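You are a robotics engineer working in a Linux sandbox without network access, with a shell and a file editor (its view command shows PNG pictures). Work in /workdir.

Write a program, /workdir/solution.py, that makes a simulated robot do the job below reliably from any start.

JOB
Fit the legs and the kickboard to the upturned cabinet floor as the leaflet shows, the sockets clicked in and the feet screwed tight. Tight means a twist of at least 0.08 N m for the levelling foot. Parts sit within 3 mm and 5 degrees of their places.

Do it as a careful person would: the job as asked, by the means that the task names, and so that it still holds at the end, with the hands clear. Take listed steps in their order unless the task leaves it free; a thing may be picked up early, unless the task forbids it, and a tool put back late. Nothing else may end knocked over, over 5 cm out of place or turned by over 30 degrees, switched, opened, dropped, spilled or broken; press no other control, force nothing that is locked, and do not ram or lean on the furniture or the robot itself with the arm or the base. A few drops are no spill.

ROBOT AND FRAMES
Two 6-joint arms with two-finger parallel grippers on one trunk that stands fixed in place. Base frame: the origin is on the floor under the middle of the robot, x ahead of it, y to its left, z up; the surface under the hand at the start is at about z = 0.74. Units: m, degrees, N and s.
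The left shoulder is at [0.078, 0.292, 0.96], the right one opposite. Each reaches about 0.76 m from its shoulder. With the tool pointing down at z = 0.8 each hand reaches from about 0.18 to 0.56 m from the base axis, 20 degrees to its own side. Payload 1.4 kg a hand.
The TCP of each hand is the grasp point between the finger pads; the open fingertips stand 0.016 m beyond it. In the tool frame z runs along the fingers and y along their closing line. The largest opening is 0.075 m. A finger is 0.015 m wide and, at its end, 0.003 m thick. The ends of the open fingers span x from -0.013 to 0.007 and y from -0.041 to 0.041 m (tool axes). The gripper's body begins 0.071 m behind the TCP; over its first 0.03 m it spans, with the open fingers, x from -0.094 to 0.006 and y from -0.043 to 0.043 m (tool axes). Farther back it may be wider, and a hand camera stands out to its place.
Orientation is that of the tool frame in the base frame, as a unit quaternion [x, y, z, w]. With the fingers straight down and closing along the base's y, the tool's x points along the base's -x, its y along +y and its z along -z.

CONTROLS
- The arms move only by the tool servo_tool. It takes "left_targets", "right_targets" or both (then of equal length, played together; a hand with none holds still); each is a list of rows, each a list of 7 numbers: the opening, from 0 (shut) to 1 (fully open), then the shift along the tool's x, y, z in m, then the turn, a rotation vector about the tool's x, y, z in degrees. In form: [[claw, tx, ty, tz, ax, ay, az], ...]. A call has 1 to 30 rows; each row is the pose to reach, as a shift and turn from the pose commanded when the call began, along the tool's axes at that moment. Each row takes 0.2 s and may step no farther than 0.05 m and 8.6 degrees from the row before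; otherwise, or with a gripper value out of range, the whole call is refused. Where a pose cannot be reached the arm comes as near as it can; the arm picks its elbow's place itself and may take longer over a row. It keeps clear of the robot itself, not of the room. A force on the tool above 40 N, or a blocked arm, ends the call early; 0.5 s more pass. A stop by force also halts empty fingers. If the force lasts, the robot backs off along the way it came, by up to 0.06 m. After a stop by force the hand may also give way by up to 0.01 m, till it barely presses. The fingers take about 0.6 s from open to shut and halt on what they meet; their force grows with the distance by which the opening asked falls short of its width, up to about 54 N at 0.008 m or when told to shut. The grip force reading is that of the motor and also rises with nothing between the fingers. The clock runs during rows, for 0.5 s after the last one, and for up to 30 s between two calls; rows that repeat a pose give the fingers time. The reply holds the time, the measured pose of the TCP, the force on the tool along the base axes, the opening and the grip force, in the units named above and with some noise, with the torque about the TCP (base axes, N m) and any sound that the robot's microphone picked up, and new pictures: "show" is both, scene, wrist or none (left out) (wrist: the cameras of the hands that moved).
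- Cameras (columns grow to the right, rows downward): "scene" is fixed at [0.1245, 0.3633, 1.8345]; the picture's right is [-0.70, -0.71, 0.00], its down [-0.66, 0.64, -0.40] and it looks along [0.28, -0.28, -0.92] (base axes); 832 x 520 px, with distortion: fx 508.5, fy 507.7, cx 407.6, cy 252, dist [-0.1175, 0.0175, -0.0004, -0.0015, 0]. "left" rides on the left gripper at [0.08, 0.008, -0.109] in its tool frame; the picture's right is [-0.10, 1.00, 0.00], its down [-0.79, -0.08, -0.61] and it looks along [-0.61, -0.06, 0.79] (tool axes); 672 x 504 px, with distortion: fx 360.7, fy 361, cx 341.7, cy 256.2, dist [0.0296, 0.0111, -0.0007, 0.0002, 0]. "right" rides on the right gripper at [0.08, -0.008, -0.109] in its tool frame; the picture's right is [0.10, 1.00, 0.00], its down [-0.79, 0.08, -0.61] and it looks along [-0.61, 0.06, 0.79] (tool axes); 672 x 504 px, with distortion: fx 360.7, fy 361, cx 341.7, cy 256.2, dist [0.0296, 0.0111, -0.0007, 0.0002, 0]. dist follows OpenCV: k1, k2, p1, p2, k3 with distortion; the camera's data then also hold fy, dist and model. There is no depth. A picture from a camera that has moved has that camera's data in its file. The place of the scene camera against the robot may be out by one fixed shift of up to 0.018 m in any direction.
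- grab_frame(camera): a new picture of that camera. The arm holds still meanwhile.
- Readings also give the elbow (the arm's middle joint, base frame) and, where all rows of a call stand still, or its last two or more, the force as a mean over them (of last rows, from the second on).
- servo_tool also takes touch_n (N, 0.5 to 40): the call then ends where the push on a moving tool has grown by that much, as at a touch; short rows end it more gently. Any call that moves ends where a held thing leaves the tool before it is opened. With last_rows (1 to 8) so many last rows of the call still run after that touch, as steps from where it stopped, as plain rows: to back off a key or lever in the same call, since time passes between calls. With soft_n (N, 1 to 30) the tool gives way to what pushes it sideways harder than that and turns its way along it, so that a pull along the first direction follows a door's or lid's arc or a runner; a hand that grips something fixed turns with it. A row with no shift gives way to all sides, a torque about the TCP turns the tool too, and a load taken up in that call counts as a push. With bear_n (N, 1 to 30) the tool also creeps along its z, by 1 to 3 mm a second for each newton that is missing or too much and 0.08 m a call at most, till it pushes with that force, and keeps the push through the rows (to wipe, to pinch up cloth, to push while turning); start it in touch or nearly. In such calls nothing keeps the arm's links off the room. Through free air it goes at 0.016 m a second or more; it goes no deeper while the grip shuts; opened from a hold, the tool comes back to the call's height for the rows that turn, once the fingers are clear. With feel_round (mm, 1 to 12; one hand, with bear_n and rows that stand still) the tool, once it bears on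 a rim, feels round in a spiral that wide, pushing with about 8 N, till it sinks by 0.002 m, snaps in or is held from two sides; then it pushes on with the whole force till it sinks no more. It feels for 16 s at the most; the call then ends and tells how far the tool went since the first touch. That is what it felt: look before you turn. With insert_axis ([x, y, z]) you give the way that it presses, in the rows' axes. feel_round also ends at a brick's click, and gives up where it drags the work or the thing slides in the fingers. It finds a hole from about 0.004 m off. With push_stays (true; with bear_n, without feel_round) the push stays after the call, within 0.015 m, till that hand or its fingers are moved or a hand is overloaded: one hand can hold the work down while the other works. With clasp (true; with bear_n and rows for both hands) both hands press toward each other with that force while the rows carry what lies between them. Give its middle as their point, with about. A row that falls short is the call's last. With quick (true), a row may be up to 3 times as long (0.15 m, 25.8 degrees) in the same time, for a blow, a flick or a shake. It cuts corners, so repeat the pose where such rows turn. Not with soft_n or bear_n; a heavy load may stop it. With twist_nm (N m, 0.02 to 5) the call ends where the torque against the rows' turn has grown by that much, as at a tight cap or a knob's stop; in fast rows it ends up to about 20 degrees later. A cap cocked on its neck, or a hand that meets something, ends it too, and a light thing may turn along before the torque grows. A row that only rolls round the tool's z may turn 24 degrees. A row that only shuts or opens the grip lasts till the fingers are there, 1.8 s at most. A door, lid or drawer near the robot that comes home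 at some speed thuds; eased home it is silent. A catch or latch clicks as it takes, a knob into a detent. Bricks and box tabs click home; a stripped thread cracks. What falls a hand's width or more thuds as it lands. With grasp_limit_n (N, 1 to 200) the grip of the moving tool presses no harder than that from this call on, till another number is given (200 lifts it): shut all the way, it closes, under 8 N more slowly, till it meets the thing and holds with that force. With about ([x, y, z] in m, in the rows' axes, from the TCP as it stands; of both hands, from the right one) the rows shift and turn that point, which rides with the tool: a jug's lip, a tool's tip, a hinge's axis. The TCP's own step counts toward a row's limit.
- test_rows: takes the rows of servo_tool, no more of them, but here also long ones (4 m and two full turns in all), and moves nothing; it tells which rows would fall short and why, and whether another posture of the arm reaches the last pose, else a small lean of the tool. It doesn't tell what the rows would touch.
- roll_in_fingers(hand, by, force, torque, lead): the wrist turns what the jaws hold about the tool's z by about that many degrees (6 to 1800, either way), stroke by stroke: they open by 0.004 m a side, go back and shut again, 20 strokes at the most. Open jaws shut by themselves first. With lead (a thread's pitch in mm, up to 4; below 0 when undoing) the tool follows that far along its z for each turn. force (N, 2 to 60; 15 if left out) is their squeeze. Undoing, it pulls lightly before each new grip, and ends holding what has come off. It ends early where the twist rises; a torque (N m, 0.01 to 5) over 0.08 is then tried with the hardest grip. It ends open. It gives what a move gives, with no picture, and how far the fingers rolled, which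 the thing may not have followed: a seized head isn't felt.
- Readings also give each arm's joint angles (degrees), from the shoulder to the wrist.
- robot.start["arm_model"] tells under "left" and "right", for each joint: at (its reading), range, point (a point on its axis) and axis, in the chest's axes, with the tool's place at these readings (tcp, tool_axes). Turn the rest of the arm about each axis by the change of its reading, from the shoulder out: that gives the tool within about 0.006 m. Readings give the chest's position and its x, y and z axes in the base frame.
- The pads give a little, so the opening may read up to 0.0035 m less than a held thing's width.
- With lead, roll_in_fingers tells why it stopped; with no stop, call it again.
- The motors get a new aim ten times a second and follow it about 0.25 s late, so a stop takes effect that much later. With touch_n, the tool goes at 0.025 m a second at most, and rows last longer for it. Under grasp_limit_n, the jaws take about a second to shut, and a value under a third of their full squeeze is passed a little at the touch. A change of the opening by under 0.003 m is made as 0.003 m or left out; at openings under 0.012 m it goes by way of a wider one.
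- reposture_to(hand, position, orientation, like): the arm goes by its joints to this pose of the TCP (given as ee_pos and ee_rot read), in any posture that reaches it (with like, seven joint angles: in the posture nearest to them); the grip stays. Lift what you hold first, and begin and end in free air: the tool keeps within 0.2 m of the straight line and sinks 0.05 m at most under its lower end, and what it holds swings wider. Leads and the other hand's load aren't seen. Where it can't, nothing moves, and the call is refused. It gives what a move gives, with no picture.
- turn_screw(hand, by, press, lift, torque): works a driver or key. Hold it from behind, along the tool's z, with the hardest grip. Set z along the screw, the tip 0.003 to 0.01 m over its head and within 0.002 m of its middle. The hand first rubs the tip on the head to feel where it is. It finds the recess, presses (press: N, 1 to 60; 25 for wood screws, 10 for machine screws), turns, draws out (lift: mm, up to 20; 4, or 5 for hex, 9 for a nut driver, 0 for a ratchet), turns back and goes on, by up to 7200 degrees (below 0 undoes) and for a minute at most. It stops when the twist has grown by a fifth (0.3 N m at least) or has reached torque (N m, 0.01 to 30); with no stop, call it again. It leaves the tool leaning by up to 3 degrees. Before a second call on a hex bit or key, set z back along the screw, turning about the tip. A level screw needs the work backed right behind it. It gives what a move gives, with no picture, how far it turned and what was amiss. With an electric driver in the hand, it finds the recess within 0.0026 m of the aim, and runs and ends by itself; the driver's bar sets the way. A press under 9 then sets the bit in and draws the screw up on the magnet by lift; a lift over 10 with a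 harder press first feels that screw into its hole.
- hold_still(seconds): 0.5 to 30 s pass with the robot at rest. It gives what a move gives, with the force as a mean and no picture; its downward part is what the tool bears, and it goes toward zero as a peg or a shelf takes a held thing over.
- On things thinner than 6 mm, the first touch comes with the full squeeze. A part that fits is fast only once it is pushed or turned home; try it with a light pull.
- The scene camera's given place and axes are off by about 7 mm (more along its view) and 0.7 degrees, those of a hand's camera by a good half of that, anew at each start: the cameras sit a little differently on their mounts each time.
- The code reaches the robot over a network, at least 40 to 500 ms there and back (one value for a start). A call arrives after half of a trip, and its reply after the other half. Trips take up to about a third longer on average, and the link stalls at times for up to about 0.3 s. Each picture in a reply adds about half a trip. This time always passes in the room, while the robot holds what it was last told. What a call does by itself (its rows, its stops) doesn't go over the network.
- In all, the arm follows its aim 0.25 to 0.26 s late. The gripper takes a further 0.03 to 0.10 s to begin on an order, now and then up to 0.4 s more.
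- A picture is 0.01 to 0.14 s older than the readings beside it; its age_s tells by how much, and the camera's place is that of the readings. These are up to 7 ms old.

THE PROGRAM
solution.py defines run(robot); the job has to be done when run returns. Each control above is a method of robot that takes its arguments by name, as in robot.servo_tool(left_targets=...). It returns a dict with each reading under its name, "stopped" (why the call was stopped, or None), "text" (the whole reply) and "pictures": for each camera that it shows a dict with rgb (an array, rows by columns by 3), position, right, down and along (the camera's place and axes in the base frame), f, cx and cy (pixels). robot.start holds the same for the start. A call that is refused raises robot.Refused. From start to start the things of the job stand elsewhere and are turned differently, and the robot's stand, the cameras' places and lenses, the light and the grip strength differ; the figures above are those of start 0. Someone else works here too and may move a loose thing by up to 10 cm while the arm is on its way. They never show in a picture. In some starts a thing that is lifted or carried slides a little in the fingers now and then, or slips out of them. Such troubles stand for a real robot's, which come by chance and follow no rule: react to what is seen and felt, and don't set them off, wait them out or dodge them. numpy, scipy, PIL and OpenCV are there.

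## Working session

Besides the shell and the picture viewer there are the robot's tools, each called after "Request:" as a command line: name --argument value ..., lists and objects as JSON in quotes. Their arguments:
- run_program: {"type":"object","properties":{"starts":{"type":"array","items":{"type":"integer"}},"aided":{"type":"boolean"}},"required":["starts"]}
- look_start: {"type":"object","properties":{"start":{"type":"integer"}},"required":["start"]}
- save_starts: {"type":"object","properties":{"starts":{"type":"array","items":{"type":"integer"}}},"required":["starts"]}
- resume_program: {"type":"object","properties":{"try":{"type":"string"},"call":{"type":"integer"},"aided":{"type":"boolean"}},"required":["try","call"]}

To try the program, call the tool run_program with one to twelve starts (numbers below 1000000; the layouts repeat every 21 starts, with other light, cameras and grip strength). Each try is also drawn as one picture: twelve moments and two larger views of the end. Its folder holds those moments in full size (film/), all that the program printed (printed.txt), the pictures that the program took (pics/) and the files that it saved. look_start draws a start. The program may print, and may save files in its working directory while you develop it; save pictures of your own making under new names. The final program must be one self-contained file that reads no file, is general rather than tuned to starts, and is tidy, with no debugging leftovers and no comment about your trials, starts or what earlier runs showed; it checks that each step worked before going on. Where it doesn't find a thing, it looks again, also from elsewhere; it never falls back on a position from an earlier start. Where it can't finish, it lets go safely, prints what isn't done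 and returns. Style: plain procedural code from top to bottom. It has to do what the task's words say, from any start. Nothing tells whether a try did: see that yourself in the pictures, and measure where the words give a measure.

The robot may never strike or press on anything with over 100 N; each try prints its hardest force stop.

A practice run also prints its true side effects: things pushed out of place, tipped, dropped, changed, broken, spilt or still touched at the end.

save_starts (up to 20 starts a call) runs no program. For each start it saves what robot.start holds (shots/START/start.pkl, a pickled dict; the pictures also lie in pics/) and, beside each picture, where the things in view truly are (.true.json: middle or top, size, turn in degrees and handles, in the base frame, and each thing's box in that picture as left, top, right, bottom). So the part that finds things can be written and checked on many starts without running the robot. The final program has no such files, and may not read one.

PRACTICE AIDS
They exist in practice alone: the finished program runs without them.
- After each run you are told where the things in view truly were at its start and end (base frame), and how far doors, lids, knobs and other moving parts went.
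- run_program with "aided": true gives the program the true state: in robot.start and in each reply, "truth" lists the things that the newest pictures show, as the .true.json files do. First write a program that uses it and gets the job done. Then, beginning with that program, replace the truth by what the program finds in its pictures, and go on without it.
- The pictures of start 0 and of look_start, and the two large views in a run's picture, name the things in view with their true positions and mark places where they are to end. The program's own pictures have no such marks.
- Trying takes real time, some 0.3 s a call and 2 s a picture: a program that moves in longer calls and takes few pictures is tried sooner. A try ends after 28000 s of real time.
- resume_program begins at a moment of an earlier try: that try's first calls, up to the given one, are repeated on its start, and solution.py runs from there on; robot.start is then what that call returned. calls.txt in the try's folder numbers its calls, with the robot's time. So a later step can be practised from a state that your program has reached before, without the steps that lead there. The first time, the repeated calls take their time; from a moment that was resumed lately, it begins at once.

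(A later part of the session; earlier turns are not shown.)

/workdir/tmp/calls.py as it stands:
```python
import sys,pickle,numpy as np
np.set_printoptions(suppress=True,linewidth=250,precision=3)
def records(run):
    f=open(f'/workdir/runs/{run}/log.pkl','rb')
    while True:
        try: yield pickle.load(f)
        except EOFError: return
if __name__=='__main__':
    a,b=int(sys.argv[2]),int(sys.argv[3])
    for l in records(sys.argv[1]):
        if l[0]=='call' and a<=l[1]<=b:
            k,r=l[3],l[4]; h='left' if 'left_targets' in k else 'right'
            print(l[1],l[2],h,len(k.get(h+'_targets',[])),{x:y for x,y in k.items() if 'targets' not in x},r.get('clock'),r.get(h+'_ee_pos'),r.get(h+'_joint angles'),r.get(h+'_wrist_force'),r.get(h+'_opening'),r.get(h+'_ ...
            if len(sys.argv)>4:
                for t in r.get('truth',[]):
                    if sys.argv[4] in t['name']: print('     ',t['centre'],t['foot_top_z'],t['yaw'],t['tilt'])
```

```bash
cd /workdir; cat src/p60_planning.py
```

```text
# ---------------------------------------------------------------- planning moves

PAD = np.array([-0.002, 0.0, 0.008])
SIGHT_LINE = np.linspace((0.08, 0.0, -0.13), PAD, 12)
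# Per part: its width in the fingers, how low on it their tips may go, the least height of the
# pads' middle, how much higher the very tips still hold it, and the grip force.
HOLDS = {"socket": (0.046, 0.0185, 0.027, 0.008, 200), "leg": (0.032, 0.05, 0.06, 0.023, 200),
         "clip": (0.042, 0.003, 0.008, 0.003, 22), "foot": (0.053, 0.042, 0.052, 0.009, 200),
         "board": (0.016, 0.093, 0.1, 0.0, 200)}
# Per part: its height over the floor when it is home, how far above that it enters, and how
# far off it may be there.
FITS = {"socket": (-0.010, 0.010, 0.0013), "leg": (0.0057, 0.0223, 0.002),
        "clip": (0.028, 0.073, 0.0013), "foot": (0.0703, 0.030, 0.002),
        "board": (0.0, 0.032, 0.002)}
# Per part: in how many turns it fits, the most that the hand may slant while fitting it, and the
# most strain.
LIMITS = {"socket": (4, 29, 0.2), "leg": (4, 41, 0.34), "clip": (1, 41, 0.34),
          "foot": (12, 41, 0.34), "board": (1, 91, 0.9)}
SIDE_REST = {"socket": 105 * DEG, "leg": 90 * DEG, "foot": 88 * DEG}


def open_width(kind):
    return float(np.clip(HOLDS[kind][0] + 0.02, 0.045, WIDEST))


def grip_choices(kind):
    """Rows of yaw, pitch, shift (mm), whether only the tips hold, and what the choice costs."""
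    if kind == "board":
        return [(yaw, pitch, shift, 0, (shift / 240) ** 2) for yaw, pitch, shift in
                product((0, 180), range(-90, 91, 3), range(-150, 151, 10))]
    yaws = [yaw for yaw in np.arange(0, 360, 7.5) if kind != "clip" or abs(yaw % 180 - 90) < 38]
    pitches = range(-40, 61, 4) if kind == "clip" else range(-135, 136, 5)
    rows = [(yaw, pitch, 0, 0, 0.0) for yaw, pitch in product(yaws, pitches)]
    for shift, cost, least in ((0, 0.06, 0), (8, 0.09, 0), (15, 0.14, 0), (-6, 0.2, 50), (-10, 0.3, 55)):
        rows += [(yaw, pitch, shift, 1, cost) for yaw, pitch in product(yaws, range(least, 76, 3))]
    return rows


def grips_of(kind):
    """Tool poses, in a part's frame, that hold it, and their costs."""
    width, low, middle, spare, _ = HOLDS[kind]
    yaw, pitch, shift, shallow, cost = np.array(grip_choices(kind), float).T
    turns = hand_turn(yaw * DEG, pitch * DEG)
    depth = -(turns @ (np.array([(-0.010, 0, 0.016), (0.007, 0, 0.016)]) - PAD).T)[:, 2].min(1)
    pads = np.c_[MM * shift * np.cos(yaw * DEG), MM * shift * np.sin(yaw * DEG),
                 np.maximum(low + depth, middle) + shallow * spare]
    grips = frame(turns, pads) @ frame(place=-PAD)
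    balls = hand_balls(width + 0.004)
    gap = distance_to({"kind": kind, "pose": np.eye(4)}, apply(grips, balls[:, :3])) - balls[:, 3]
    good = (gap.min(1) > 0) & (gap[:, -len(BODY_BALLS):].min(1) > 0.003)
    return grips[good], cost[good]


GRIPS = {kind: grips_of(kind) for kind in HOLDS}


def home_of(kind, seat, turn=0.0):
    """A part's fitted pose in the floor's frame."""
    place = np.array([0, 0.0985, 0]) if kind == "board" else SEATS[seat]
    return frame(rot_z(turn), place + FITS[kind][0] * UP)


def backed_off(tools, distance):
    """Tool poses drawn back, halfway between straight up and along the fingers."""
    return shifted(tools, distance * unit(UP - tools[..., :3, 2]))


def is_tippy(thing):
    return thing["kind"] in ("leg", "foot", "board", "leaflet") and "seat" not in thing


def strain(hand, tools, opening, things, rise=0.035, slack=0.0, most=np.inf):
    """What it costs the hand to work at each tool pose and over it; infinite where it can't.

    most limits the cost of the posture itself. With a slack of 1, the margins that a plan keeps
    may be used up.
    """
    shape, tools = tools.shape[:-2], tools.reshape(-1, 4, 4)
    things = [dict(thing, tippy=is_tippy(thing)) for thing in things]
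    cost = np.full(len(tools), np.inf)
    keep = np.nonzero(leeway(joints_for(hand, tools)) > (1.5 - 3.5 * slack) * DEG)[0]
    q, above = joints_for(hand, tools[keep]), joints_for(hand, shifted(tools[keep], rise * UP))
    pads, wrist = apply(tools[keep], PAD), chain(hand, q)[1][:, 3:5, :2]
    total = (np.linalg.norm(wrist - pads[:, None, :2], axis=-1).sum(1) + 0.02 * np.abs(q[:, 5])
             + 0.03 * np.maximum(1 - leeway(q) / (10 * DEG), 0)
             + 0.5 * np.maximum(48 * DEG - np.minimum(q, above)[:, 2], 0))
    gap = np.where((leeway(above) > -(1 + 3.5 * slack) * DEG) & (total < most), 1.0, -1.0)
    backed = joints_for(hand, backed_off(tools[keep], 0.025))
    for postures in (q, backed, above, backed - RUN_UP):
        clear = np.nonzero(gap > -0.003 * slack)[0]
        for part in np.array_split(clear, len(clear) // 4000 + 1) if len(clear) else []:
            outer, own = clearance(hand, postures[part], opening, things)
            gap[part] = np.min([gap[part], outer, own / 1.7], 0)
    for board in (thing for thing in things if thing["kind"] == "board"):
        total += 0.3 * (distance_to(board, apply(tools[keep], SIGHT_LINE)).min(-1) < 0.003)
    for failed in WORLD["failed"]:
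        total += 0.08 * ((np.linalg.norm(pads - failed[:3, 3], axis=1) < 0.07)
                         & ((tools[keep, :3, :3] * failed[:3, :3]).sum((1, 2)) > 2.9))
    total += 0.45 * np.maximum(1 - gap / 0.008, 0) ** 2
    cost[keep] = np.where(gap > -0.003 * slack, total, np.inf)
    return cost.reshape(shape)


def turns_of(kind):
    return np.arange(LIMITS[kind][0]) * 2 * np.pi / LIMITS[kind][0]


def seat_costs(hand, thing, seat, grips, slack=0.0):
    """Per turn of the part and grip, the cost of fitting it at a seat."""
    kind = thing["kind"]
    things = [t for t in obstacles(thing) if t.get("seat") != seat or kind in ("leg", "board")]
    upright = grips[:, 2, 2] < -np.cos((LIMITS[kind][1] + 8 * slack) * DEG)
    costs = np.full((LIMITS[kind][0], len(grips)), np.inf)
    tools = (WORLD["floor"]["pose"] @ home_of(kind, seat, turns_of(kind)))[:, None] @ grips[upright]
    costs[:, upright] = strain(hand, tools, open_width(kind), things, FITS[kind][1] + 0.012, slack,
                               LIMITS[kind][2] + 0.25 * slack)
    return costs


def pick_costs(hand, thing, poses, grips, slack=0.0):
    """Per pose of a part and grip, the cost of taking it up or putting it down there."""
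    tools = poses[..., None, :, :] @ grips
    slant = np.abs(tools[..., 2, 1])
    level = slant < np.sin(np.where(poses[..., None, 2, 2] < 0.96, 36, 8 + 12 * slack) * DEG)
    costs = np.full(level.shape, np.inf)
    costs[level] = 0.4 * strain(hand, tools[level], open_width(thing["kind"]), obstacles(thing),
                                slack=slack)
    return costs + 0.4 * slant + 2.5 * np.maximum(STRAIGHT - joints_for(hand, tools)[..., 2], 0)


def takings(thing):
    """The poses in which a part can be taken.

    The board's top may be drawn near in its stand. Where that isn't enough the fingers lean more,
    and the board swings into line with them as it comes out.
    """
    pose = thing["pose"]
    if not any(distance_to(stand, pose[:3, 3]) < 0 for stand in things_of("stand")):
        return pose[None]
    side, low, high = np.sign(pose[0, 1]), frame(place=0.012 * UP), frame(place=0.1 * UP)
    leans = np.clip(6 * DEG - side * np.arcsin(pose[2, 1]), 0, 7 * DEG) * np.array([0, 0.5, 1])
    poses = pose @ low @ frame(rot_x(side * leans)) @ inverse(low)
    swung_out = poses[-1] @ high @ frame(rot_x(side * np.array([12, 18]) * DEG)) @ inverse(high)
    return np.concatenate([poses, swung_out]) if WORLD["slack"] else poses


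def is_askew(thing, poses):
    """Whether the fingers meet a part askew if they take it as in these poses."""
    return poses[..., :3, 2] @ thing["pose"][:3, 2] < np.cos(10 * DEG)


def taking_costs(hand, thing, grips):
    """Per way of taking a part and grip, the cost; fingers that are askew have to take its middle."""
    poses = takings(thing)
    costs = pick_costs(hand, thing, poses, grips, WORLD["slack"])
    costs[is_askew(thing, poses)[:, None] & (np.abs(apply(grips, PAD)[:, 0]) > 0.021)] = np.inf
    return costs


def picks_of(thing):
    """Per hand and grip, the cost of taking a part from where it is."""
    grips, costs = GRIPS[thing["kind"]]
    return {hand: taking_costs(hand, thing, grips).min(0) + costs for hand in HANDS}


def fits_of(thing, seat):
    """Per hand and grip, the cost of fitting a part at a seat."""
    grips, costs = GRIPS[thing["kind"]]
    firm = costs < 0.1
    fits = {hand: np.full(len(grips), np.inf) for hand in HANDS}
    for hand in HANDS:
        fits[hand][firm] = (seat_costs(hand, thing, seat, grips[firm], WORLD["slack"] / 2).min(0)
                            + 7 * costs[firm])
    return fits


def is_fallen(thing):
    return tilt_of(thing["pose"]) > 20 * DEG


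def board_rests(board):
    """Poses in which the board can stand free on the table, the roomiest first."""
    poses = frame(rot_z(np.arange(0, 360, 15) * DEG)[:, None], level_grid(*AREA, 0.04).reshape(-1, 3))
    poses = poses.reshape(-1, 4, 4)
    ends = apply(poses, [(-0.17, 0, 0), (0.17, 0, 0)])[..., :2]
    poses = poses[(ends @ WORLD["ground"][:, :2].T + WORLD["ground"][:, 2]).max((1, 2)) < 0.01]
    spine = apply(poses, box(np.linspace(-0.17, 0.17, 12), [0], (0.01, 0.06)))
    gap = np.min([distance_to(t, spine).min(1) - 0.02 * (t["kind"] in COUNTS)
                  for t in obstacles(board) + [TRUNK]], 0)
    order = np.argsort(-np.minimum(gap, 0.08) + WORLD["random"].uniform(0, 0.02, len(gap)))
    return poses[order[gap[order] > 0.025][:500]]


def rest_poses(thing):
    """Poses in which a part can be put down: the small ones on the cabinet floor's free middle."""
    kind, pose = thing["kind"], thing["pose"]
    if kind == "board":
        return board_rests(thing)
    spots = apply(WORLD["floor"]["pose"], box((-0.035, 0.035), (-0.075, -0.025, 0.025, 0.075), [0]))
    for other in obstacles(thing, WORLD["floor"]):
        spots = spots[distance_to(other, spots + 0.02 * UP) > 0.045]
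    tilts = [np.eye(3)]
    if is_fallen(thing) and kind in SIDE_REST:
        tilts.append(rot_x(SIDE_REST[kind]) @ rot_z(np.arctan2(pose[2, 0], pose[2, 1])))
    poses = np.array([resting(kind, rot_z(yaw * DEG) @ tilt)
                      for tilt in tilts for yaw in range(0, 360, 15)])
    poses = shifted(poses, -middle_of({"kind": kind, "pose": poses}) * (1, 1, 0))
    return shifted(poses, spots[:, None]).reshape(-1, 4, 4)


def some_of(costs, count):
    """Indices of some cheap choices, not all alike."""
    order = np.argsort(costs + WORLD["random"].uniform(0, 0.06, len(costs)))[:count]
    return order[np.isfinite(costs[order])]


def staged_plan(thing, picks, fits):
    """The first move of the cheapest way to a seat that puts the part down on the way."""
    poses, (grips, costs) = rest_poses(thing), GRIPS[thing["kind"]]
    level = (np.abs((thing["pose"] @ grips)[:, 2, 1]) < np.sin(4 * DEG)) & (costs == 0)
    chosen = {hand: np.unique(np.concatenate([some_of(picks[hand], 60), some_of(fits[hand], 90),
                                              np.nonzero(level & is_fallen(thing))[0]]))
              for hand in HANDS}
    rests = {hand: pick_costs(hand, thing, poses, grips[chosen[hand]], WORLD["slack"] / 2)
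             for hand in HANDS}
    to_go = np.full(len(poses), np.inf)
    for _ in range(3):
        onward = {hand: np.minimum(fits[hand][chosen[hand]], 0.3 + (rests[hand] + to_go[:, None])
                                   .min(0, initial=np.inf)) + costs[chosen[hand]] for hand in HANDS}
        to_go = np.min([(rests[hand] + onward[hand]).min(1, initial=np.inf) for hand in HANDS], 0)
    plan, least = None, np.inf
    for hand in HANDS:
        total = picks[hand][chosen[hand]] + rests[hand] + to_go[:, None]
        if total.min(initial=np.inf) < least:
            least, (pose, grip) = total.min(), peak(-total)
            plan = {"hand": hand, "thing": thing, "seat": None, "pose": poses[pose],
                    "grip": grips[chosen[hand][grip]]}
    return plan


def plan_move(things, seats):
    """The next move: share the parts out to the seats, and serve the farthest seat first."""
    picks = [picks_of(thing) for thing in things]
    fits = [fits_of(things[0], seat) for seat in seats]
    direct = np.array([[[pick[hand] + fit[hand] for hand in HANDS] for fit in fits] for pick in picks])
    staged = np.array([[0.7 + min(min(pick[hand].min() for hand in HANDS), 5)] for pick in picks])
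    table = np.minimum(direct.min((2, 3)), staged)
    ahead = apply(WORLD["floor"]["pose"], SEATS[seats])[:, 0]
    for i, j in sorted(zip(*linear_sum_assignment(table)), key=lambda pair: -ahead[pair[1]]):
        plan = staged_plan(things[i], picks[i], fits[j]) if staged[i, 0] <= table[i, j] < 5 else None
        if plan:
            return plan
        if np.isfinite(direct[i, j].min()):
            side, grip = peak(-direct[i, j])
            return {"hand": HANDS[side], "thing": things[i], "seat": seats[j],
                    "grip": GRIPS[things[i]["kind"]][0][grip]}
    return None


def loose_parts(*but):
    return [t for t in obstacles(*but) if t["kind"] in COUNTS and "seat" not in t]


def aside_plan(thing):
    """A move that puts a part out of the way."""
    return staged_plan(thing, picks_of(thing), fits_of(thing, 2))


def clearing_plan(things, seats):
    """A move that takes away what keeps the hands from these parts."""
    everything = WORLD["things"]
    middles = np.array([middle_of(thing) for thing in things])
    for blocker in sorted(loose_parts(*things), key=lambda t: distance_to(t, middles).min())[:4]:
        WORLD["things"] = obstacles(blocker)
        freed = plan_move(things, seats)
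        WORLD["things"] = everything
        plan = freed and aside_plan(blocker)
        if plan:
            return plan
    return None


def next_move(kind, seats):
    """The next move toward fitting parts of a kind; a part that lies on a seat goes first."""
    homes = WORLD["floor"]["pose"] @ np.array([home_of(kind, seat) for seat in seats])
    points = apply(np.vstack([homes, over(homes, FITS[kind][1])]), SKINS[kind])
    blockers = [t for t in loose_parts() if distance_to(t, points).min() < 0.004]
    things = blockers[:1] or [t for t in loose_parts() if t["kind"] == kind]
    if not things:
        raise RuntimeError("a %s isn't to be found" % kind)
    for WORLD["slack"] in (0.0, 0.5, 1.0):
        if things[0]["kind"] == kind:
            plan = plan_move(things, seats) or clearing_plan(things, seats)
        else:
            plan = aside_plan(things[0])
        if plan:
            return plan
    raise RuntimeError("no hand can take a %s to its place" % kind)
```

```bash
cd /workdir; cat src/p65_handling.py src/p80_board.py src/p90_run.py
```

```text
# ---------------------------------------------------------------- taking parts up and putting them down

NARROW = (5, 4, 3, 2)
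SURE = {"socket": 0.82, "leg": 0.82, "clip": 0.72, "foot": 0.72}


def better(*fits):
    return max(fits, key=lambda fit: fit["share"])


def measure(view, thing, slack, reaches=(22, 11, 5, 3, 2)):
    """Fit a thing in a view. A wide search may catch on other edges, so a narrow one competes."""
    fit = fit_turned([view], thing, slack, reaches)
    if fit["share"] < 0.88:
        fit = better(fit, fit_turned([view], thing, slack, NARROW))
    dbg_fit("m", [view], [thing], surroundings(thing), fit)  #D
    return fit


def standing(pose, height):
    return frame(rot_z(yaw_of(pose)), (*pose[:2, 3], height))


def sight_part(view, thing):
    """Where a view has a part that is at rest; one that hardly shows is taken to be as it was."""
    fit = measure(view, thing, slack_of(thing) * (2, 2, 2, 1, 1, 1))
    if fit["edges"] < 25:
        return thing["pose"]
    if fit["share"] < 0.52:
        raise RuntimeError("a %s isn't where it was" % thing["kind"])
    return fit["pose"]


def holds(hand, kind):
    allowed = {"foot": 0.008, "board": 0.011}.get(kind, 0.005)
    return abs(ARMS[hand]["opening"] + 0.001 - HOLDS[kind][0]) < allowed


def grasp(hand, kind, force):
    relax(hand, claw=0.0, rest=5, grasp_limit_n=force)
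    dbg_arm("shut", hand)  #D
    if not holds(hand, kind):
        set_claw(hand, open_width(kind))
        raise RuntimeError("the fingers missed the %s" % kind)


def follow_up(planned, seen, kind):
    """The planned pose of a part, put where it is seen; a round one keeps its turn."""
    if kind in ("clip", "board"):
        return seen
    axis = np.cross(planned[:3, 2], seen[:3, 2])
    return frame(turn_of(axis) @ planned[:3, :3], seen[:3, 3])


def look_before(hand, thing, tool):
    """Go toward a part and look at it. Returns its pose as the camera has it."""
    kind = thing["kind"]
    if kind == "board":
        top = apply(thing["pose"], box((-0.15, 0.15), [0], [0.115]))
        q = best_lookout(hand, [[thing]], top)
    else:
        q = joints_for(hand, backed_off(tool, 0.05))
        q = q if leeway(q) > -2 * DEG else joints_for(hand, drawn_up(hand, tool, 0.04))
    reply = travel(hand, q, claw=open_width(kind) / WIDEST, rest=2, show="wrist")
    view = hand_view(hand, reply)
    return sight_board(view, thing["pose"], False) if kind == "board" else sight_part(view, thing)


def look_again(hand, reply, thing):
    """The pose of a part between the fingers, if the camera shows it well; else as it was."""
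    if thing["kind"] == "board":
        return thing["pose"]
    fit = measure(hand_view(hand, reply), thing, slack_of(thing) / 2, (10, 5, 3, 2))
    if fit["edges"] > 60 and fit["share"] < 0.4:
        raise RuntimeError("a %s isn't where it was" % thing["kind"])
    return fit["pose"] if fit["share"] > 0.75 and fit["count"] > 30 else thing["pose"]


def reach_round(hand, thing, planned, grip):
    """Line the open fingers up just over a part, and bring them down beside it."""
    kind = thing["kind"]
    tool = follow_up(planned, thing["pose"], kind) @ grip
    balls, backs = hand_balls(0.0), np.arange(0.012, 0.055, 0.004)[:, None]
    gap = distance_to(thing, apply(backed_off(tool, backs), balls[:, :3])) - balls[:, 3]
    back = backs[(gap[:-1].min(1) < 0.003).sum()]
    for allowed in (0.002, 0.003, 0.004):
        reply = run_in(hand, joints_for(hand, backed_off(tool, back)), show="wrist")
        thing["pose"] = look_again(hand, reply, thing)
        tool = follow_up(planned, thing["pose"], kind) @ grip
        dbg_arm("poised %.0f" % (back[0] / MM), hand, backed_off(tool, back))  #D
        miss = (inverse(backed_off(tool, back)) @ tool_now(hand))[:3, 3]
        if np.abs(miss * (0.3, 1, 0.3)).max() < allowed:
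            break
    for allowed in (0.003, 0.004, 0.005):
        reply = unhindered(hand, glide(hand, tool, 0.12, rest=2, show="wrist"))
        thing["pose"] = look_again(hand, reply, thing)
        tool = follow_up(planned, thing["pose"], kind) @ grip
        dbg_arm("at grasp", hand, tool)  #D
        if np.linalg.norm((inverse(tool) @ tool_now(hand))[:3, 3] * (1, 0.6, 1)) < allowed:
            break


def pick(plan):
    """Take a part up, looking at it on the way down. Tells whether it was where the plan had it."""
    hand, thing, grip = plan["hand"], plan["thing"], plan["grip"]
    kind, planned = thing["kind"], thing["pose"]
    costs = taking_costs(hand, thing, grip[None])[:, 0]
    taken = takings(thing)[costs.argmin()]
    askew = is_askew(thing, taken)
    park(other_hand(hand))
    seen = look_before(hand, thing, taken @ grip)
    thing["pose"] = frame(seen[:3, :3], (*seen[:2, 3], planned[2, 3]))
    change = step_between(planned, thing["pose"])
    turned = abs(wrap(change[5], 2 * np.pi / LIMITS[kind][0])) > 12 * DEG
    if np.linalg.norm(change[:3]) > 0.007 or tilt_of(inverse(planned) @ seen) > 7 * DEG or (
            turned and kind != "foot" and not is_fallen(thing)):
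        return False
    if kind == "board":
        seen = shifted(taken, change[:3])
        travel(hand, joints_for(hand, backed_off(seen @ grip, 0.04)))
    sighted = dict(thing, pose=seen)
    reach_round(hand, sighted, planned, grip)
    grasp(hand, kind, 25 if askew else HOLDS[kind][4])
    held = inverse(tool_now(hand)) @ sighted["pose"]
    held[1, 3] -= apply(held, apply(grip, PAD))[1]
    ARMS[hand]["held"] = {"thing": thing, "grip": held}
    lift_clear(hand)
    if askew:
        set_claw(hand, 0.0, 6, grasp_limit_n=HOLDS[kind][4])
    return True


def drawn_up(hand, tool, rise):
    """A tool pose drawn up, or back where the arm doesn't reach so far."""
    poses = (shifted(tool, rise * UP), backed_off(tool, rise), shifted(tool, -rise * tool[:3, 2]),
             shifted(tool, rise / 2 * UP))
    return next((pose for pose in poses if leeway(joints_for(hand, pose)) > -3 * DEG), tool)


def raised(hand, rise):
    return drawn_up(hand, tool_now(hand), rise)


def lift_clear(hand):
    """Raise the held part until it is out of whatever it stood in or on."""
    skin = apply(part_now(hand), SKINS[ARMS[hand]["held"]["thing"]["kind"]])
    rises = np.arange(0.035, 0.1, 0.005)
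    spare = np.min([distance_to(t, skin + rises[:, None, None] * UP).min(1) for t in obstacles()], 0)
    unhindered(hand, glide(hand, raised(hand, rises[np.argmax(spare > 0.012)]), 0.2))


def part_now(hand):
    return tool_now(hand) @ ARMS[hand]["held"]["grip"]


def tool_for(hand, part):
    return part @ inverse(ARMS[hand]["held"]["grip"])


def over(pose, height):
    return shifted(pose, np.multiply.outer(height, UP))


def height_over(hand, pose):
    return part_now(hand)[2, 3] - pose[2, 3]


def measure_grip(view, search=True):
    """Find how the part sits in the fingers; it may have slid or swung. Tells if it was found."""
    held = ARMS[view["hand"]]["held"]
    kind, fits = held["thing"]["kind"], []
    slides = np.arange(0, 0.043 if kind == "leg" else 0.015, 0.007)
    for swing, slide in product((0, 10, -10, 20, -20), slides) if search else [(0, 0)]:
        pose = view["tool"] @ frame(rot_y(swing * DEG)) @ held["grip"]
        thing = {"kind": kind, "pose": shifted(pose, -slide * UP)}
        fits.append(measure(view, thing, np.r_[spread(4, 2.3)[:5], 0.05 if search else 0.02]))
        if fits[-1]["share"] > SURE[kind]:
            break
    fit = better(*fits)
    found = fit["share"] > SURE[kind] - 0.2 * search
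    if found:
        held["grip"] = inverse(view["tool"]) @ fit["pose"]
    return found


def showing_place(hand, part):
    """A posture near to that pose of the held part, where its outline shows best."""
    held = ARMS[hand]["held"]
    shifts = np.vstack([prism(circle(0.06, 10), 0, 0.015), prism(circle(0.03, 5), 0.02, 0.05)])
    postures = joints_for(hand, tool_for(hand, shifted(part, shifts)))
    scores = np.minimum(room(hand, postures) - 0.012, np.minimum(leeway(postures) + 2 * DEG, 0))
    merits = (1 - 4 * shifts[:, 2]) * np.clip(postures[:, 2] / STRAIGHT, 0, 1) ** 3
    for k in np.nonzero(scores == 0)[0]:
        view = view_from(hand, postures[k])
        thing = {"kind": held["thing"]["kind"], "pose": view["tool"] @ held["grip"]}
        channels = visible_edges(view, [thing], drawn(), 10)[2]
        scores[k] = (1 / (channels ** 2).sum(1)).sum() * merits[k]
    return postures[scores.argmax()]


def show_part(hand, near):
    """Measure the held part near a pose."""
    kind = ARMS[hand]["held"]["thing"]["kind"]
    view = hand_view(hand, travel(hand, showing_place(hand, near), rest=2, show="wrist"))
    if not holds(hand, kind) or not measure_grip(view):
        raise RuntimeError("the %s isn't in the fingers as it was" % kind)


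def lower(hand, pose, height, force, side=0.0, step=0.002, **options):
    """Take the held part down to a height over a pose, with a push of that force."""
    kind, start = ARMS[hand]["held"]["thing"]["kind"], height_over(hand, pose)
    heights = np.linspace(start, height, int(abs(start - height) / step) + 3)[1:]
    postures = joints_for(hand, tool_for(hand, over(pose, heights)))
    load = jacobian(hand, postures[-1], pose[:3, 3])[:3].T @ (side - force * UP)
    reply = follow(hand, postures, load=load, rest=2, **options)
    dbg_part("lower %.0f %s" % (height / MM, force), hand, pose)  #D
    if not holds(hand, kind):
        raise RuntimeError("the %s has left the fingers" % kind)
    return reply


def let_go(hand):
    """Open without strain on the part, and draw the hand up. Returns the view from there."""
    thing = ARMS[hand]["held"]["thing"]
    thing["pose"], ARMS[hand]["held"] = part_now(hand), None
    relax(hand)
    goal = raised(hand, 0.045)
    set_claw(hand, open_width(thing["kind"]))
    dbg_arm("open", hand)  #D
    return hand_view(hand, unhindered(hand, glide(hand, goal, rest=2, show="wrist")))


def best_rest(hand, wanted=None):
    """The wanted pose for putting the held part down, unless another suits the grip far better."""
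    held = ARMS[hand]["held"]
    poses = rest_poses(dict(held["thing"], pose=part_now(hand)))
    poses = poses if wanted is None else np.concatenate([wanted[None], poses])
    costs = pick_costs(hand, held["thing"], poses, inverse(held["grip"])[None], 1.0)[:, 0]
    if wanted is not None:
        costs += 0.3 * np.linalg.norm(poses - wanted, axis=(1, 2)) ** 0.5
    if not np.isfinite(costs.min(initial=np.inf)):
        raise RuntimeError("there is no place to put the %s down" % held["thing"]["kind"])
    return poses[costs.argmin()]


def put_down(hand, wanted=None):
    """Set the held part down, to take it anew."""
    thing = ARMS[hand]["held"]["thing"]
    pose = best_rest(hand, wanted)
    if thing["kind"] == "board":
        show_board(hand, over(pose, 0.05), [])
    else:
        show_part(hand, over(pose, 0.04))
    pose = best_rest(hand, pose)
    travel(hand, joints_for(hand, tool_for(hand, over(pose, 0.025))), 0.6)
    run_in(hand, joints_for(hand, tool_for(hand, over(pose, 0.006))))
    for height in (-0.001, -0.003, -0.005):
        if height > -0.004 or height_over(hand, pose) > 0.001:
            lower(hand, pose, height, 0)
    view = let_go(hand)
    thing["pose"] = frame(pose[:3, :3], (*thing["pose"][:2, 3], pose[2, 3]))
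    if thing["kind"] == "board":
        seen = sight_board(hand_view(other_hand(hand)), thing["pose"], False)
    else:
        seen = sight_part(view, thing)
    thing["pose"] = frame(seen[:3, :3], (*seen[:2, 3], pose[2, 3]))


# ---------------------------------------------------------------- the kickboard

RAILS = np.array([(-0.115, -0.01, 0.022), (0.115, -0.01, 0.022)])


def best_lookout(hand, groups, points):
    """A clear posture from which the camera measures groups of things best at two points.

    Distances from the camera come out less true, so it shouldn't look along the points' line.
    """
    postures = lookouts(hand, points.mean(0), (0.2, 0.45), 6000)
    postures = postures[room(hand, postures) > 0.04][:80]
    doubts = []
    for q in postures:
        view = view_from(hand, q)
        doubt = (0.007 * (view["pose"][:3, 3] - points.mean(0)) @ unit(points[1] - points[0])) ** 2
        for group in groups:
            others = drawn(*sum(groups, []), WORLD["floor"]) + sum(
                (other for other in groups if other is not group), [])
            edges, normals, _ = visible_edges(view, group, others, 4, 8.0)
            rows = edge_rows(view, edges, normals, points.mean(0))
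            spreads = np.linalg.inv(rows.T @ rows + np.diag(spread(20, 5) ** -2))
            for point in points - points.mean(0):
                carry = np.c_[np.eye(3), np.cross(point, np.eye(3))]
                doubt += np.trace(carry @ spreads @ carry.T)
        doubts.append(doubt)
    if not doubts:
        raise RuntimeError("the %s camera has no place to look from" % hand)
    dbg("lookout", len(doubts), np.sqrt(np.sort(doubts)[:3] / len(points)) / MM, (view_from(hand, postures[np.argmin(doubts)])["pose"][:3, 3] - points.mean(0)) / MM)  #D
    return postures[np.argmin(doubts)]


def floor_group():
    return floor_things(WORLD["floor"]["pose"]) + [
        t for t in obstacles() if "seat" in t and t["kind"] in ("socket", "leg")]


def sight_board(view, pose, with_floor):
    """The board's pose as a view has it; with the floor in view too, it is set against that."""
    board = {"kind": "board", "pose": pose}
    fits = []
    for sag in (0, 4, -4, 8, -8):
        fits.append(measure(view, dict(board, pose=pose @ frame(rot_y(sag * DEG))), spread(10, 4)))
        if fits[-1]["share"] > 0.68:
            break
    fit = better(*fits)
    if fit["share"] < 0.5:
        raise RuntimeError("the board isn't where it should be")
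    if not with_floor:
        return fit["pose"]
    floor = floor_near(view, 2, [dict(board, pose=fit["pose"])])
    return WORLD["floor"]["pose"] @ inverse(floor) @ fit["pose"]


def watch_board(hand, with_floor=True):
    """Measure the held board with the other hand's camera."""
    if not holds(hand, "board"):
        raise RuntimeError("the board has left the fingers")
    pose = sight_board(hand_view(other_hand(hand)), part_now(hand), with_floor)
    ARMS[hand]["held"]["grip"] = inverse(tool_now(hand)) @ pose


def show_board(hand, pose, groups):
    """Carry the board to a pose, and have the other hand's camera watch it."""
    park(other_hand(hand))
    travel(hand, joints_for(hand, tool_for(hand, pose)), 0.4)
    board = {"kind": "board", "pose": part_now(hand)}
    lookout = best_lookout(other_hand(hand), [[board]] + groups, apply(pose, RAILS))
    travel(other_hand(hand), lookout, rest=2)
    watch_board(hand, bool(groups))


def rail_misses(pose, target):
    """How far each of the board's rails is from its place, in the floor's axes."""
    return apply(inverse(WORLD["floor"]["pose"]) @ pose, RAILS) - apply(target, RAILS)


def slide_on(hand, target):
    """Lean the board on the clips' heads and let its rails down over them. Tells if both went."""
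    for _ in range(6):
        waiting = WORLD["floor"]["pose"] @ shifted(target, (0, 0.005, FITS["board"][1]))
        run_in(hand, joints_for(hand, tool_for(hand, waiting)))
        watch_board(hand)
        miss = rail_misses(part_now(hand), target)
        dbg("waiting", (miss / MM).round(1).tolist())  #D
        if abs(miss[:, 0].mean()) < 0.002 and np.ptp(miss[:, 1:], axis=0).max() < 0.004:
            break
    for height, push in ((0.028, 0), (0.022, 0), (0.016, 0), (0.011, 0), (0.005, 0), (-0.001, 2)):
        floor = WORLD["floor"]["pose"]
        lower(hand, floor @ target, height, push, -1.5 * floor[:3, 1] * (height > 0.01), 0.001)
        watch_board(hand)
        miss = rail_misses(part_now(hand), target)
        dbg("sliding", height / MM, (miss / MM).round(1).tolist())  #D
        if miss[:, 2].max() > max(height + 0.007, 0.016):
            return False
    return miss[:, 2].max() < 0.004 and np.abs(miss[:, 1]).max() < 0.0055


def fit_board(hand):
    """Slide the held board down on the clips, and see that it stays."""
    board, target = ARMS[hand]["held"]["thing"], best_target(hand, 0)
    show_board(hand, WORLD["floor"]["pose"] @ shifted(target, (0, 0.02, 0.045)), [floor_group()])
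    for _ in range(5):
        if slide_on(hand, target):
            break
        lower(hand, WORLD["floor"]["pose"] @ target, FITS["board"][1] + 0.006, 0)
        watch_board(hand)
    else:
        raise RuntimeError("the board doesn't go down on the clips")
    let_go(hand)
    board["pose"] = sight_board(hand_view(other_hand(hand)), board["pose"], True)
    dbg("board", (rail_misses(board["pose"], target) / MM).round(1).tolist())  #D
    if seated_pose("board", 0, inverse(WORLD["floor"]["pose"]) @ board["pose"]) is None:
        raise RuntimeError("the board hasn't stayed in its place")
    board["seat"] = 0


# ---------------------------------------------------------------- the job

STEPS = {"socket": (0, 1, 2, 3), "leg": (0, 1, 2, 3), "clip": (2, 3), "foot": (0, 1, 2, 3),
         "board": (0,)}


def glance():
    """Take the floor's place from the first pictures, if they show it."""
    for hand in HANDS:
        view = hand_view(hand, WORLD["reply"])
        fit = None if WORLD["floor"] else sight_floor(view)
        if fit:
            know_floor(view, fit)


def take_stock():
    """Calibrate the arms, if they aren't yet, and find all things anew."""
    for hand in HANDS:
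        if not ARMS[hand]["calibrated"]:
            park(other_hand(hand))
            calibration_tour(hand)
    survey()


def free_seats(kind):
    return [seat for seat in STEPS[kind] if not fitted(kind, seat)]


def loose_feet():
    return [foot for foot in things_of("foot") if "seat" in foot and not foot.get("tight")]


def next_step():
    """Do the next thing that the leaflet asks for."""
    WORLD["plan"] = {}
    if loose_feet():
        screw_tight(loose_feet()[0])
        return
    kind = next(kind for kind in STEPS if free_seats(kind))
    plan = next_move(kind, free_seats(kind))
    dbg_plan(plan)  #D
    WORLD["plan"] = plan
    if not pick(plan):
        return
    if plan["seat"] is None:
        put_down(plan["hand"], plan["pose"])
    elif kind == "board":
        fit_board(plan["hand"])
    else:
        fit_part(plan["hand"], plan["seat"])


def set_aside(hand):
    """Put down what the hand still holds: in a good place, or else straight below."""
    kind = ARMS[hand]["held"]["thing"]["kind"]
    try:
        if on_thread(hand):
            let_go(hand)
        else:
            lift_clear(hand)
            put_down(hand)
    except RuntimeError:
        if ARMS[hand]["held"] and holds(hand, kind):
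            lowest = apply(part_now(hand), corners(kind))[:, 2].min()
            glide(hand, shifted(tool_now(hand), (TABLE - lowest) * UP), 0.2, touch_n=4)


def empty_hands():
    for hand, arm in ARMS.items():
        if arm["held"] and holds(hand, arm["held"]["thing"]["kind"]):
            set_aside(hand)
        arm["held"] = None
        if arm["claw"] < 0.5:
            set_claw(hand, min(max(arm["opening"] + 0.02, 0.045), WIDEST))
            glide(hand, raised(hand, 0.04))


def undone():
    missing = ["%d x %s not fitted" % (len(free_seats(kind)), kind) for kind in STEPS if free_seats(kind)]
    return missing + ["a foot not tight"] * len(loose_feet())


def run(robot):
    begin(robot)
    glance()
    dbg_resume(robot)  #D
    troubles = 0
    for _ in range(100):
        try:
            if WORLD["known"]:
                dbg_state("step")  #D
                next_step()
            else:
                empty_hands()
                take_stock()
        except (RuntimeError, robot.Refused) as trouble:
            print("Trouble: %s." % trouble)
            dbg("TROUBLE", trouble)  #D
            WORLD["failed"] += [tool_now(hand) for hand in HANDS]
            WORLD["known"], troubles = False, troubles + 1
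        if troubles > 12 or not undone():
            break
    try:
        empty_hands()
        for hand in HANDS:
            park(hand)
    except (RuntimeError, robot.Refused) as trouble:
        print("The hands aren't clear: %s." % trouble)
    print("Not done: " + ", ".join(undone()) + "." if undone() else "All parts are fitted.")
```

```bash
cd /workdir; ls runs 2>/dev/null | tail -5; ls -d */ | head -30; cat tmp/q7.py
```

```text
batch 033 (aided 4,5,6,8,10,11,13,14,15,16,17,20): 8 ok; 11 failed; 15,17,20 died in survey (OOM with 12 parallel? 4 GB sandbox)
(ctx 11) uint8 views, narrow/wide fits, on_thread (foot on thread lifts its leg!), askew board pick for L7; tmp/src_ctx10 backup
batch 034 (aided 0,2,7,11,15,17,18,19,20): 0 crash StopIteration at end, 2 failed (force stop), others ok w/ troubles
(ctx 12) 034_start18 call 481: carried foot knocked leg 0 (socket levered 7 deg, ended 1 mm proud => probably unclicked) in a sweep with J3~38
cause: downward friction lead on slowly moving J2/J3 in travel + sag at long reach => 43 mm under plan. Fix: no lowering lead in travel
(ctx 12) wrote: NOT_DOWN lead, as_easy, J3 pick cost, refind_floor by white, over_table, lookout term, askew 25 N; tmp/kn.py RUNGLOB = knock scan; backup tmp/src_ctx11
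034_start20
034_start7
035_start18
036_start7
037_start7
pics/
runs/
shots/
src/
src_ctx6/
start0/
tmp/
from calls import *
import sys
a,b=int(sys.argv[2]),int(sys.argv[3])
for l in records(sys.argv[1]):
    if l[0]=='call' and a<=l[1]<=b and l[2]!='grab_frame':
        k,r=l[3],l[4]; h='left' if 'left_targets' in k or k.get('hand')=='left' else 'right'
        t=[t for t in r.get('truth',[]) if 'kick' in t['name']]
        print(l[1],l[2][:4],h[0],len(k.get(h+'_targets',[])),r[h+'_ee_pos'],[round(x) for x in r[h+'_joint angles']],[round(x) for x in r[h+'_wrist_force']],round(r[h+'_opening']*1e3),[(x['centre'],x['foot_top_z'][0],x['yaw'],x['tilt']) for x in t],(r['stopped'] or '')[28:60],[x[:40] for x in r if 'reach' in x])
```

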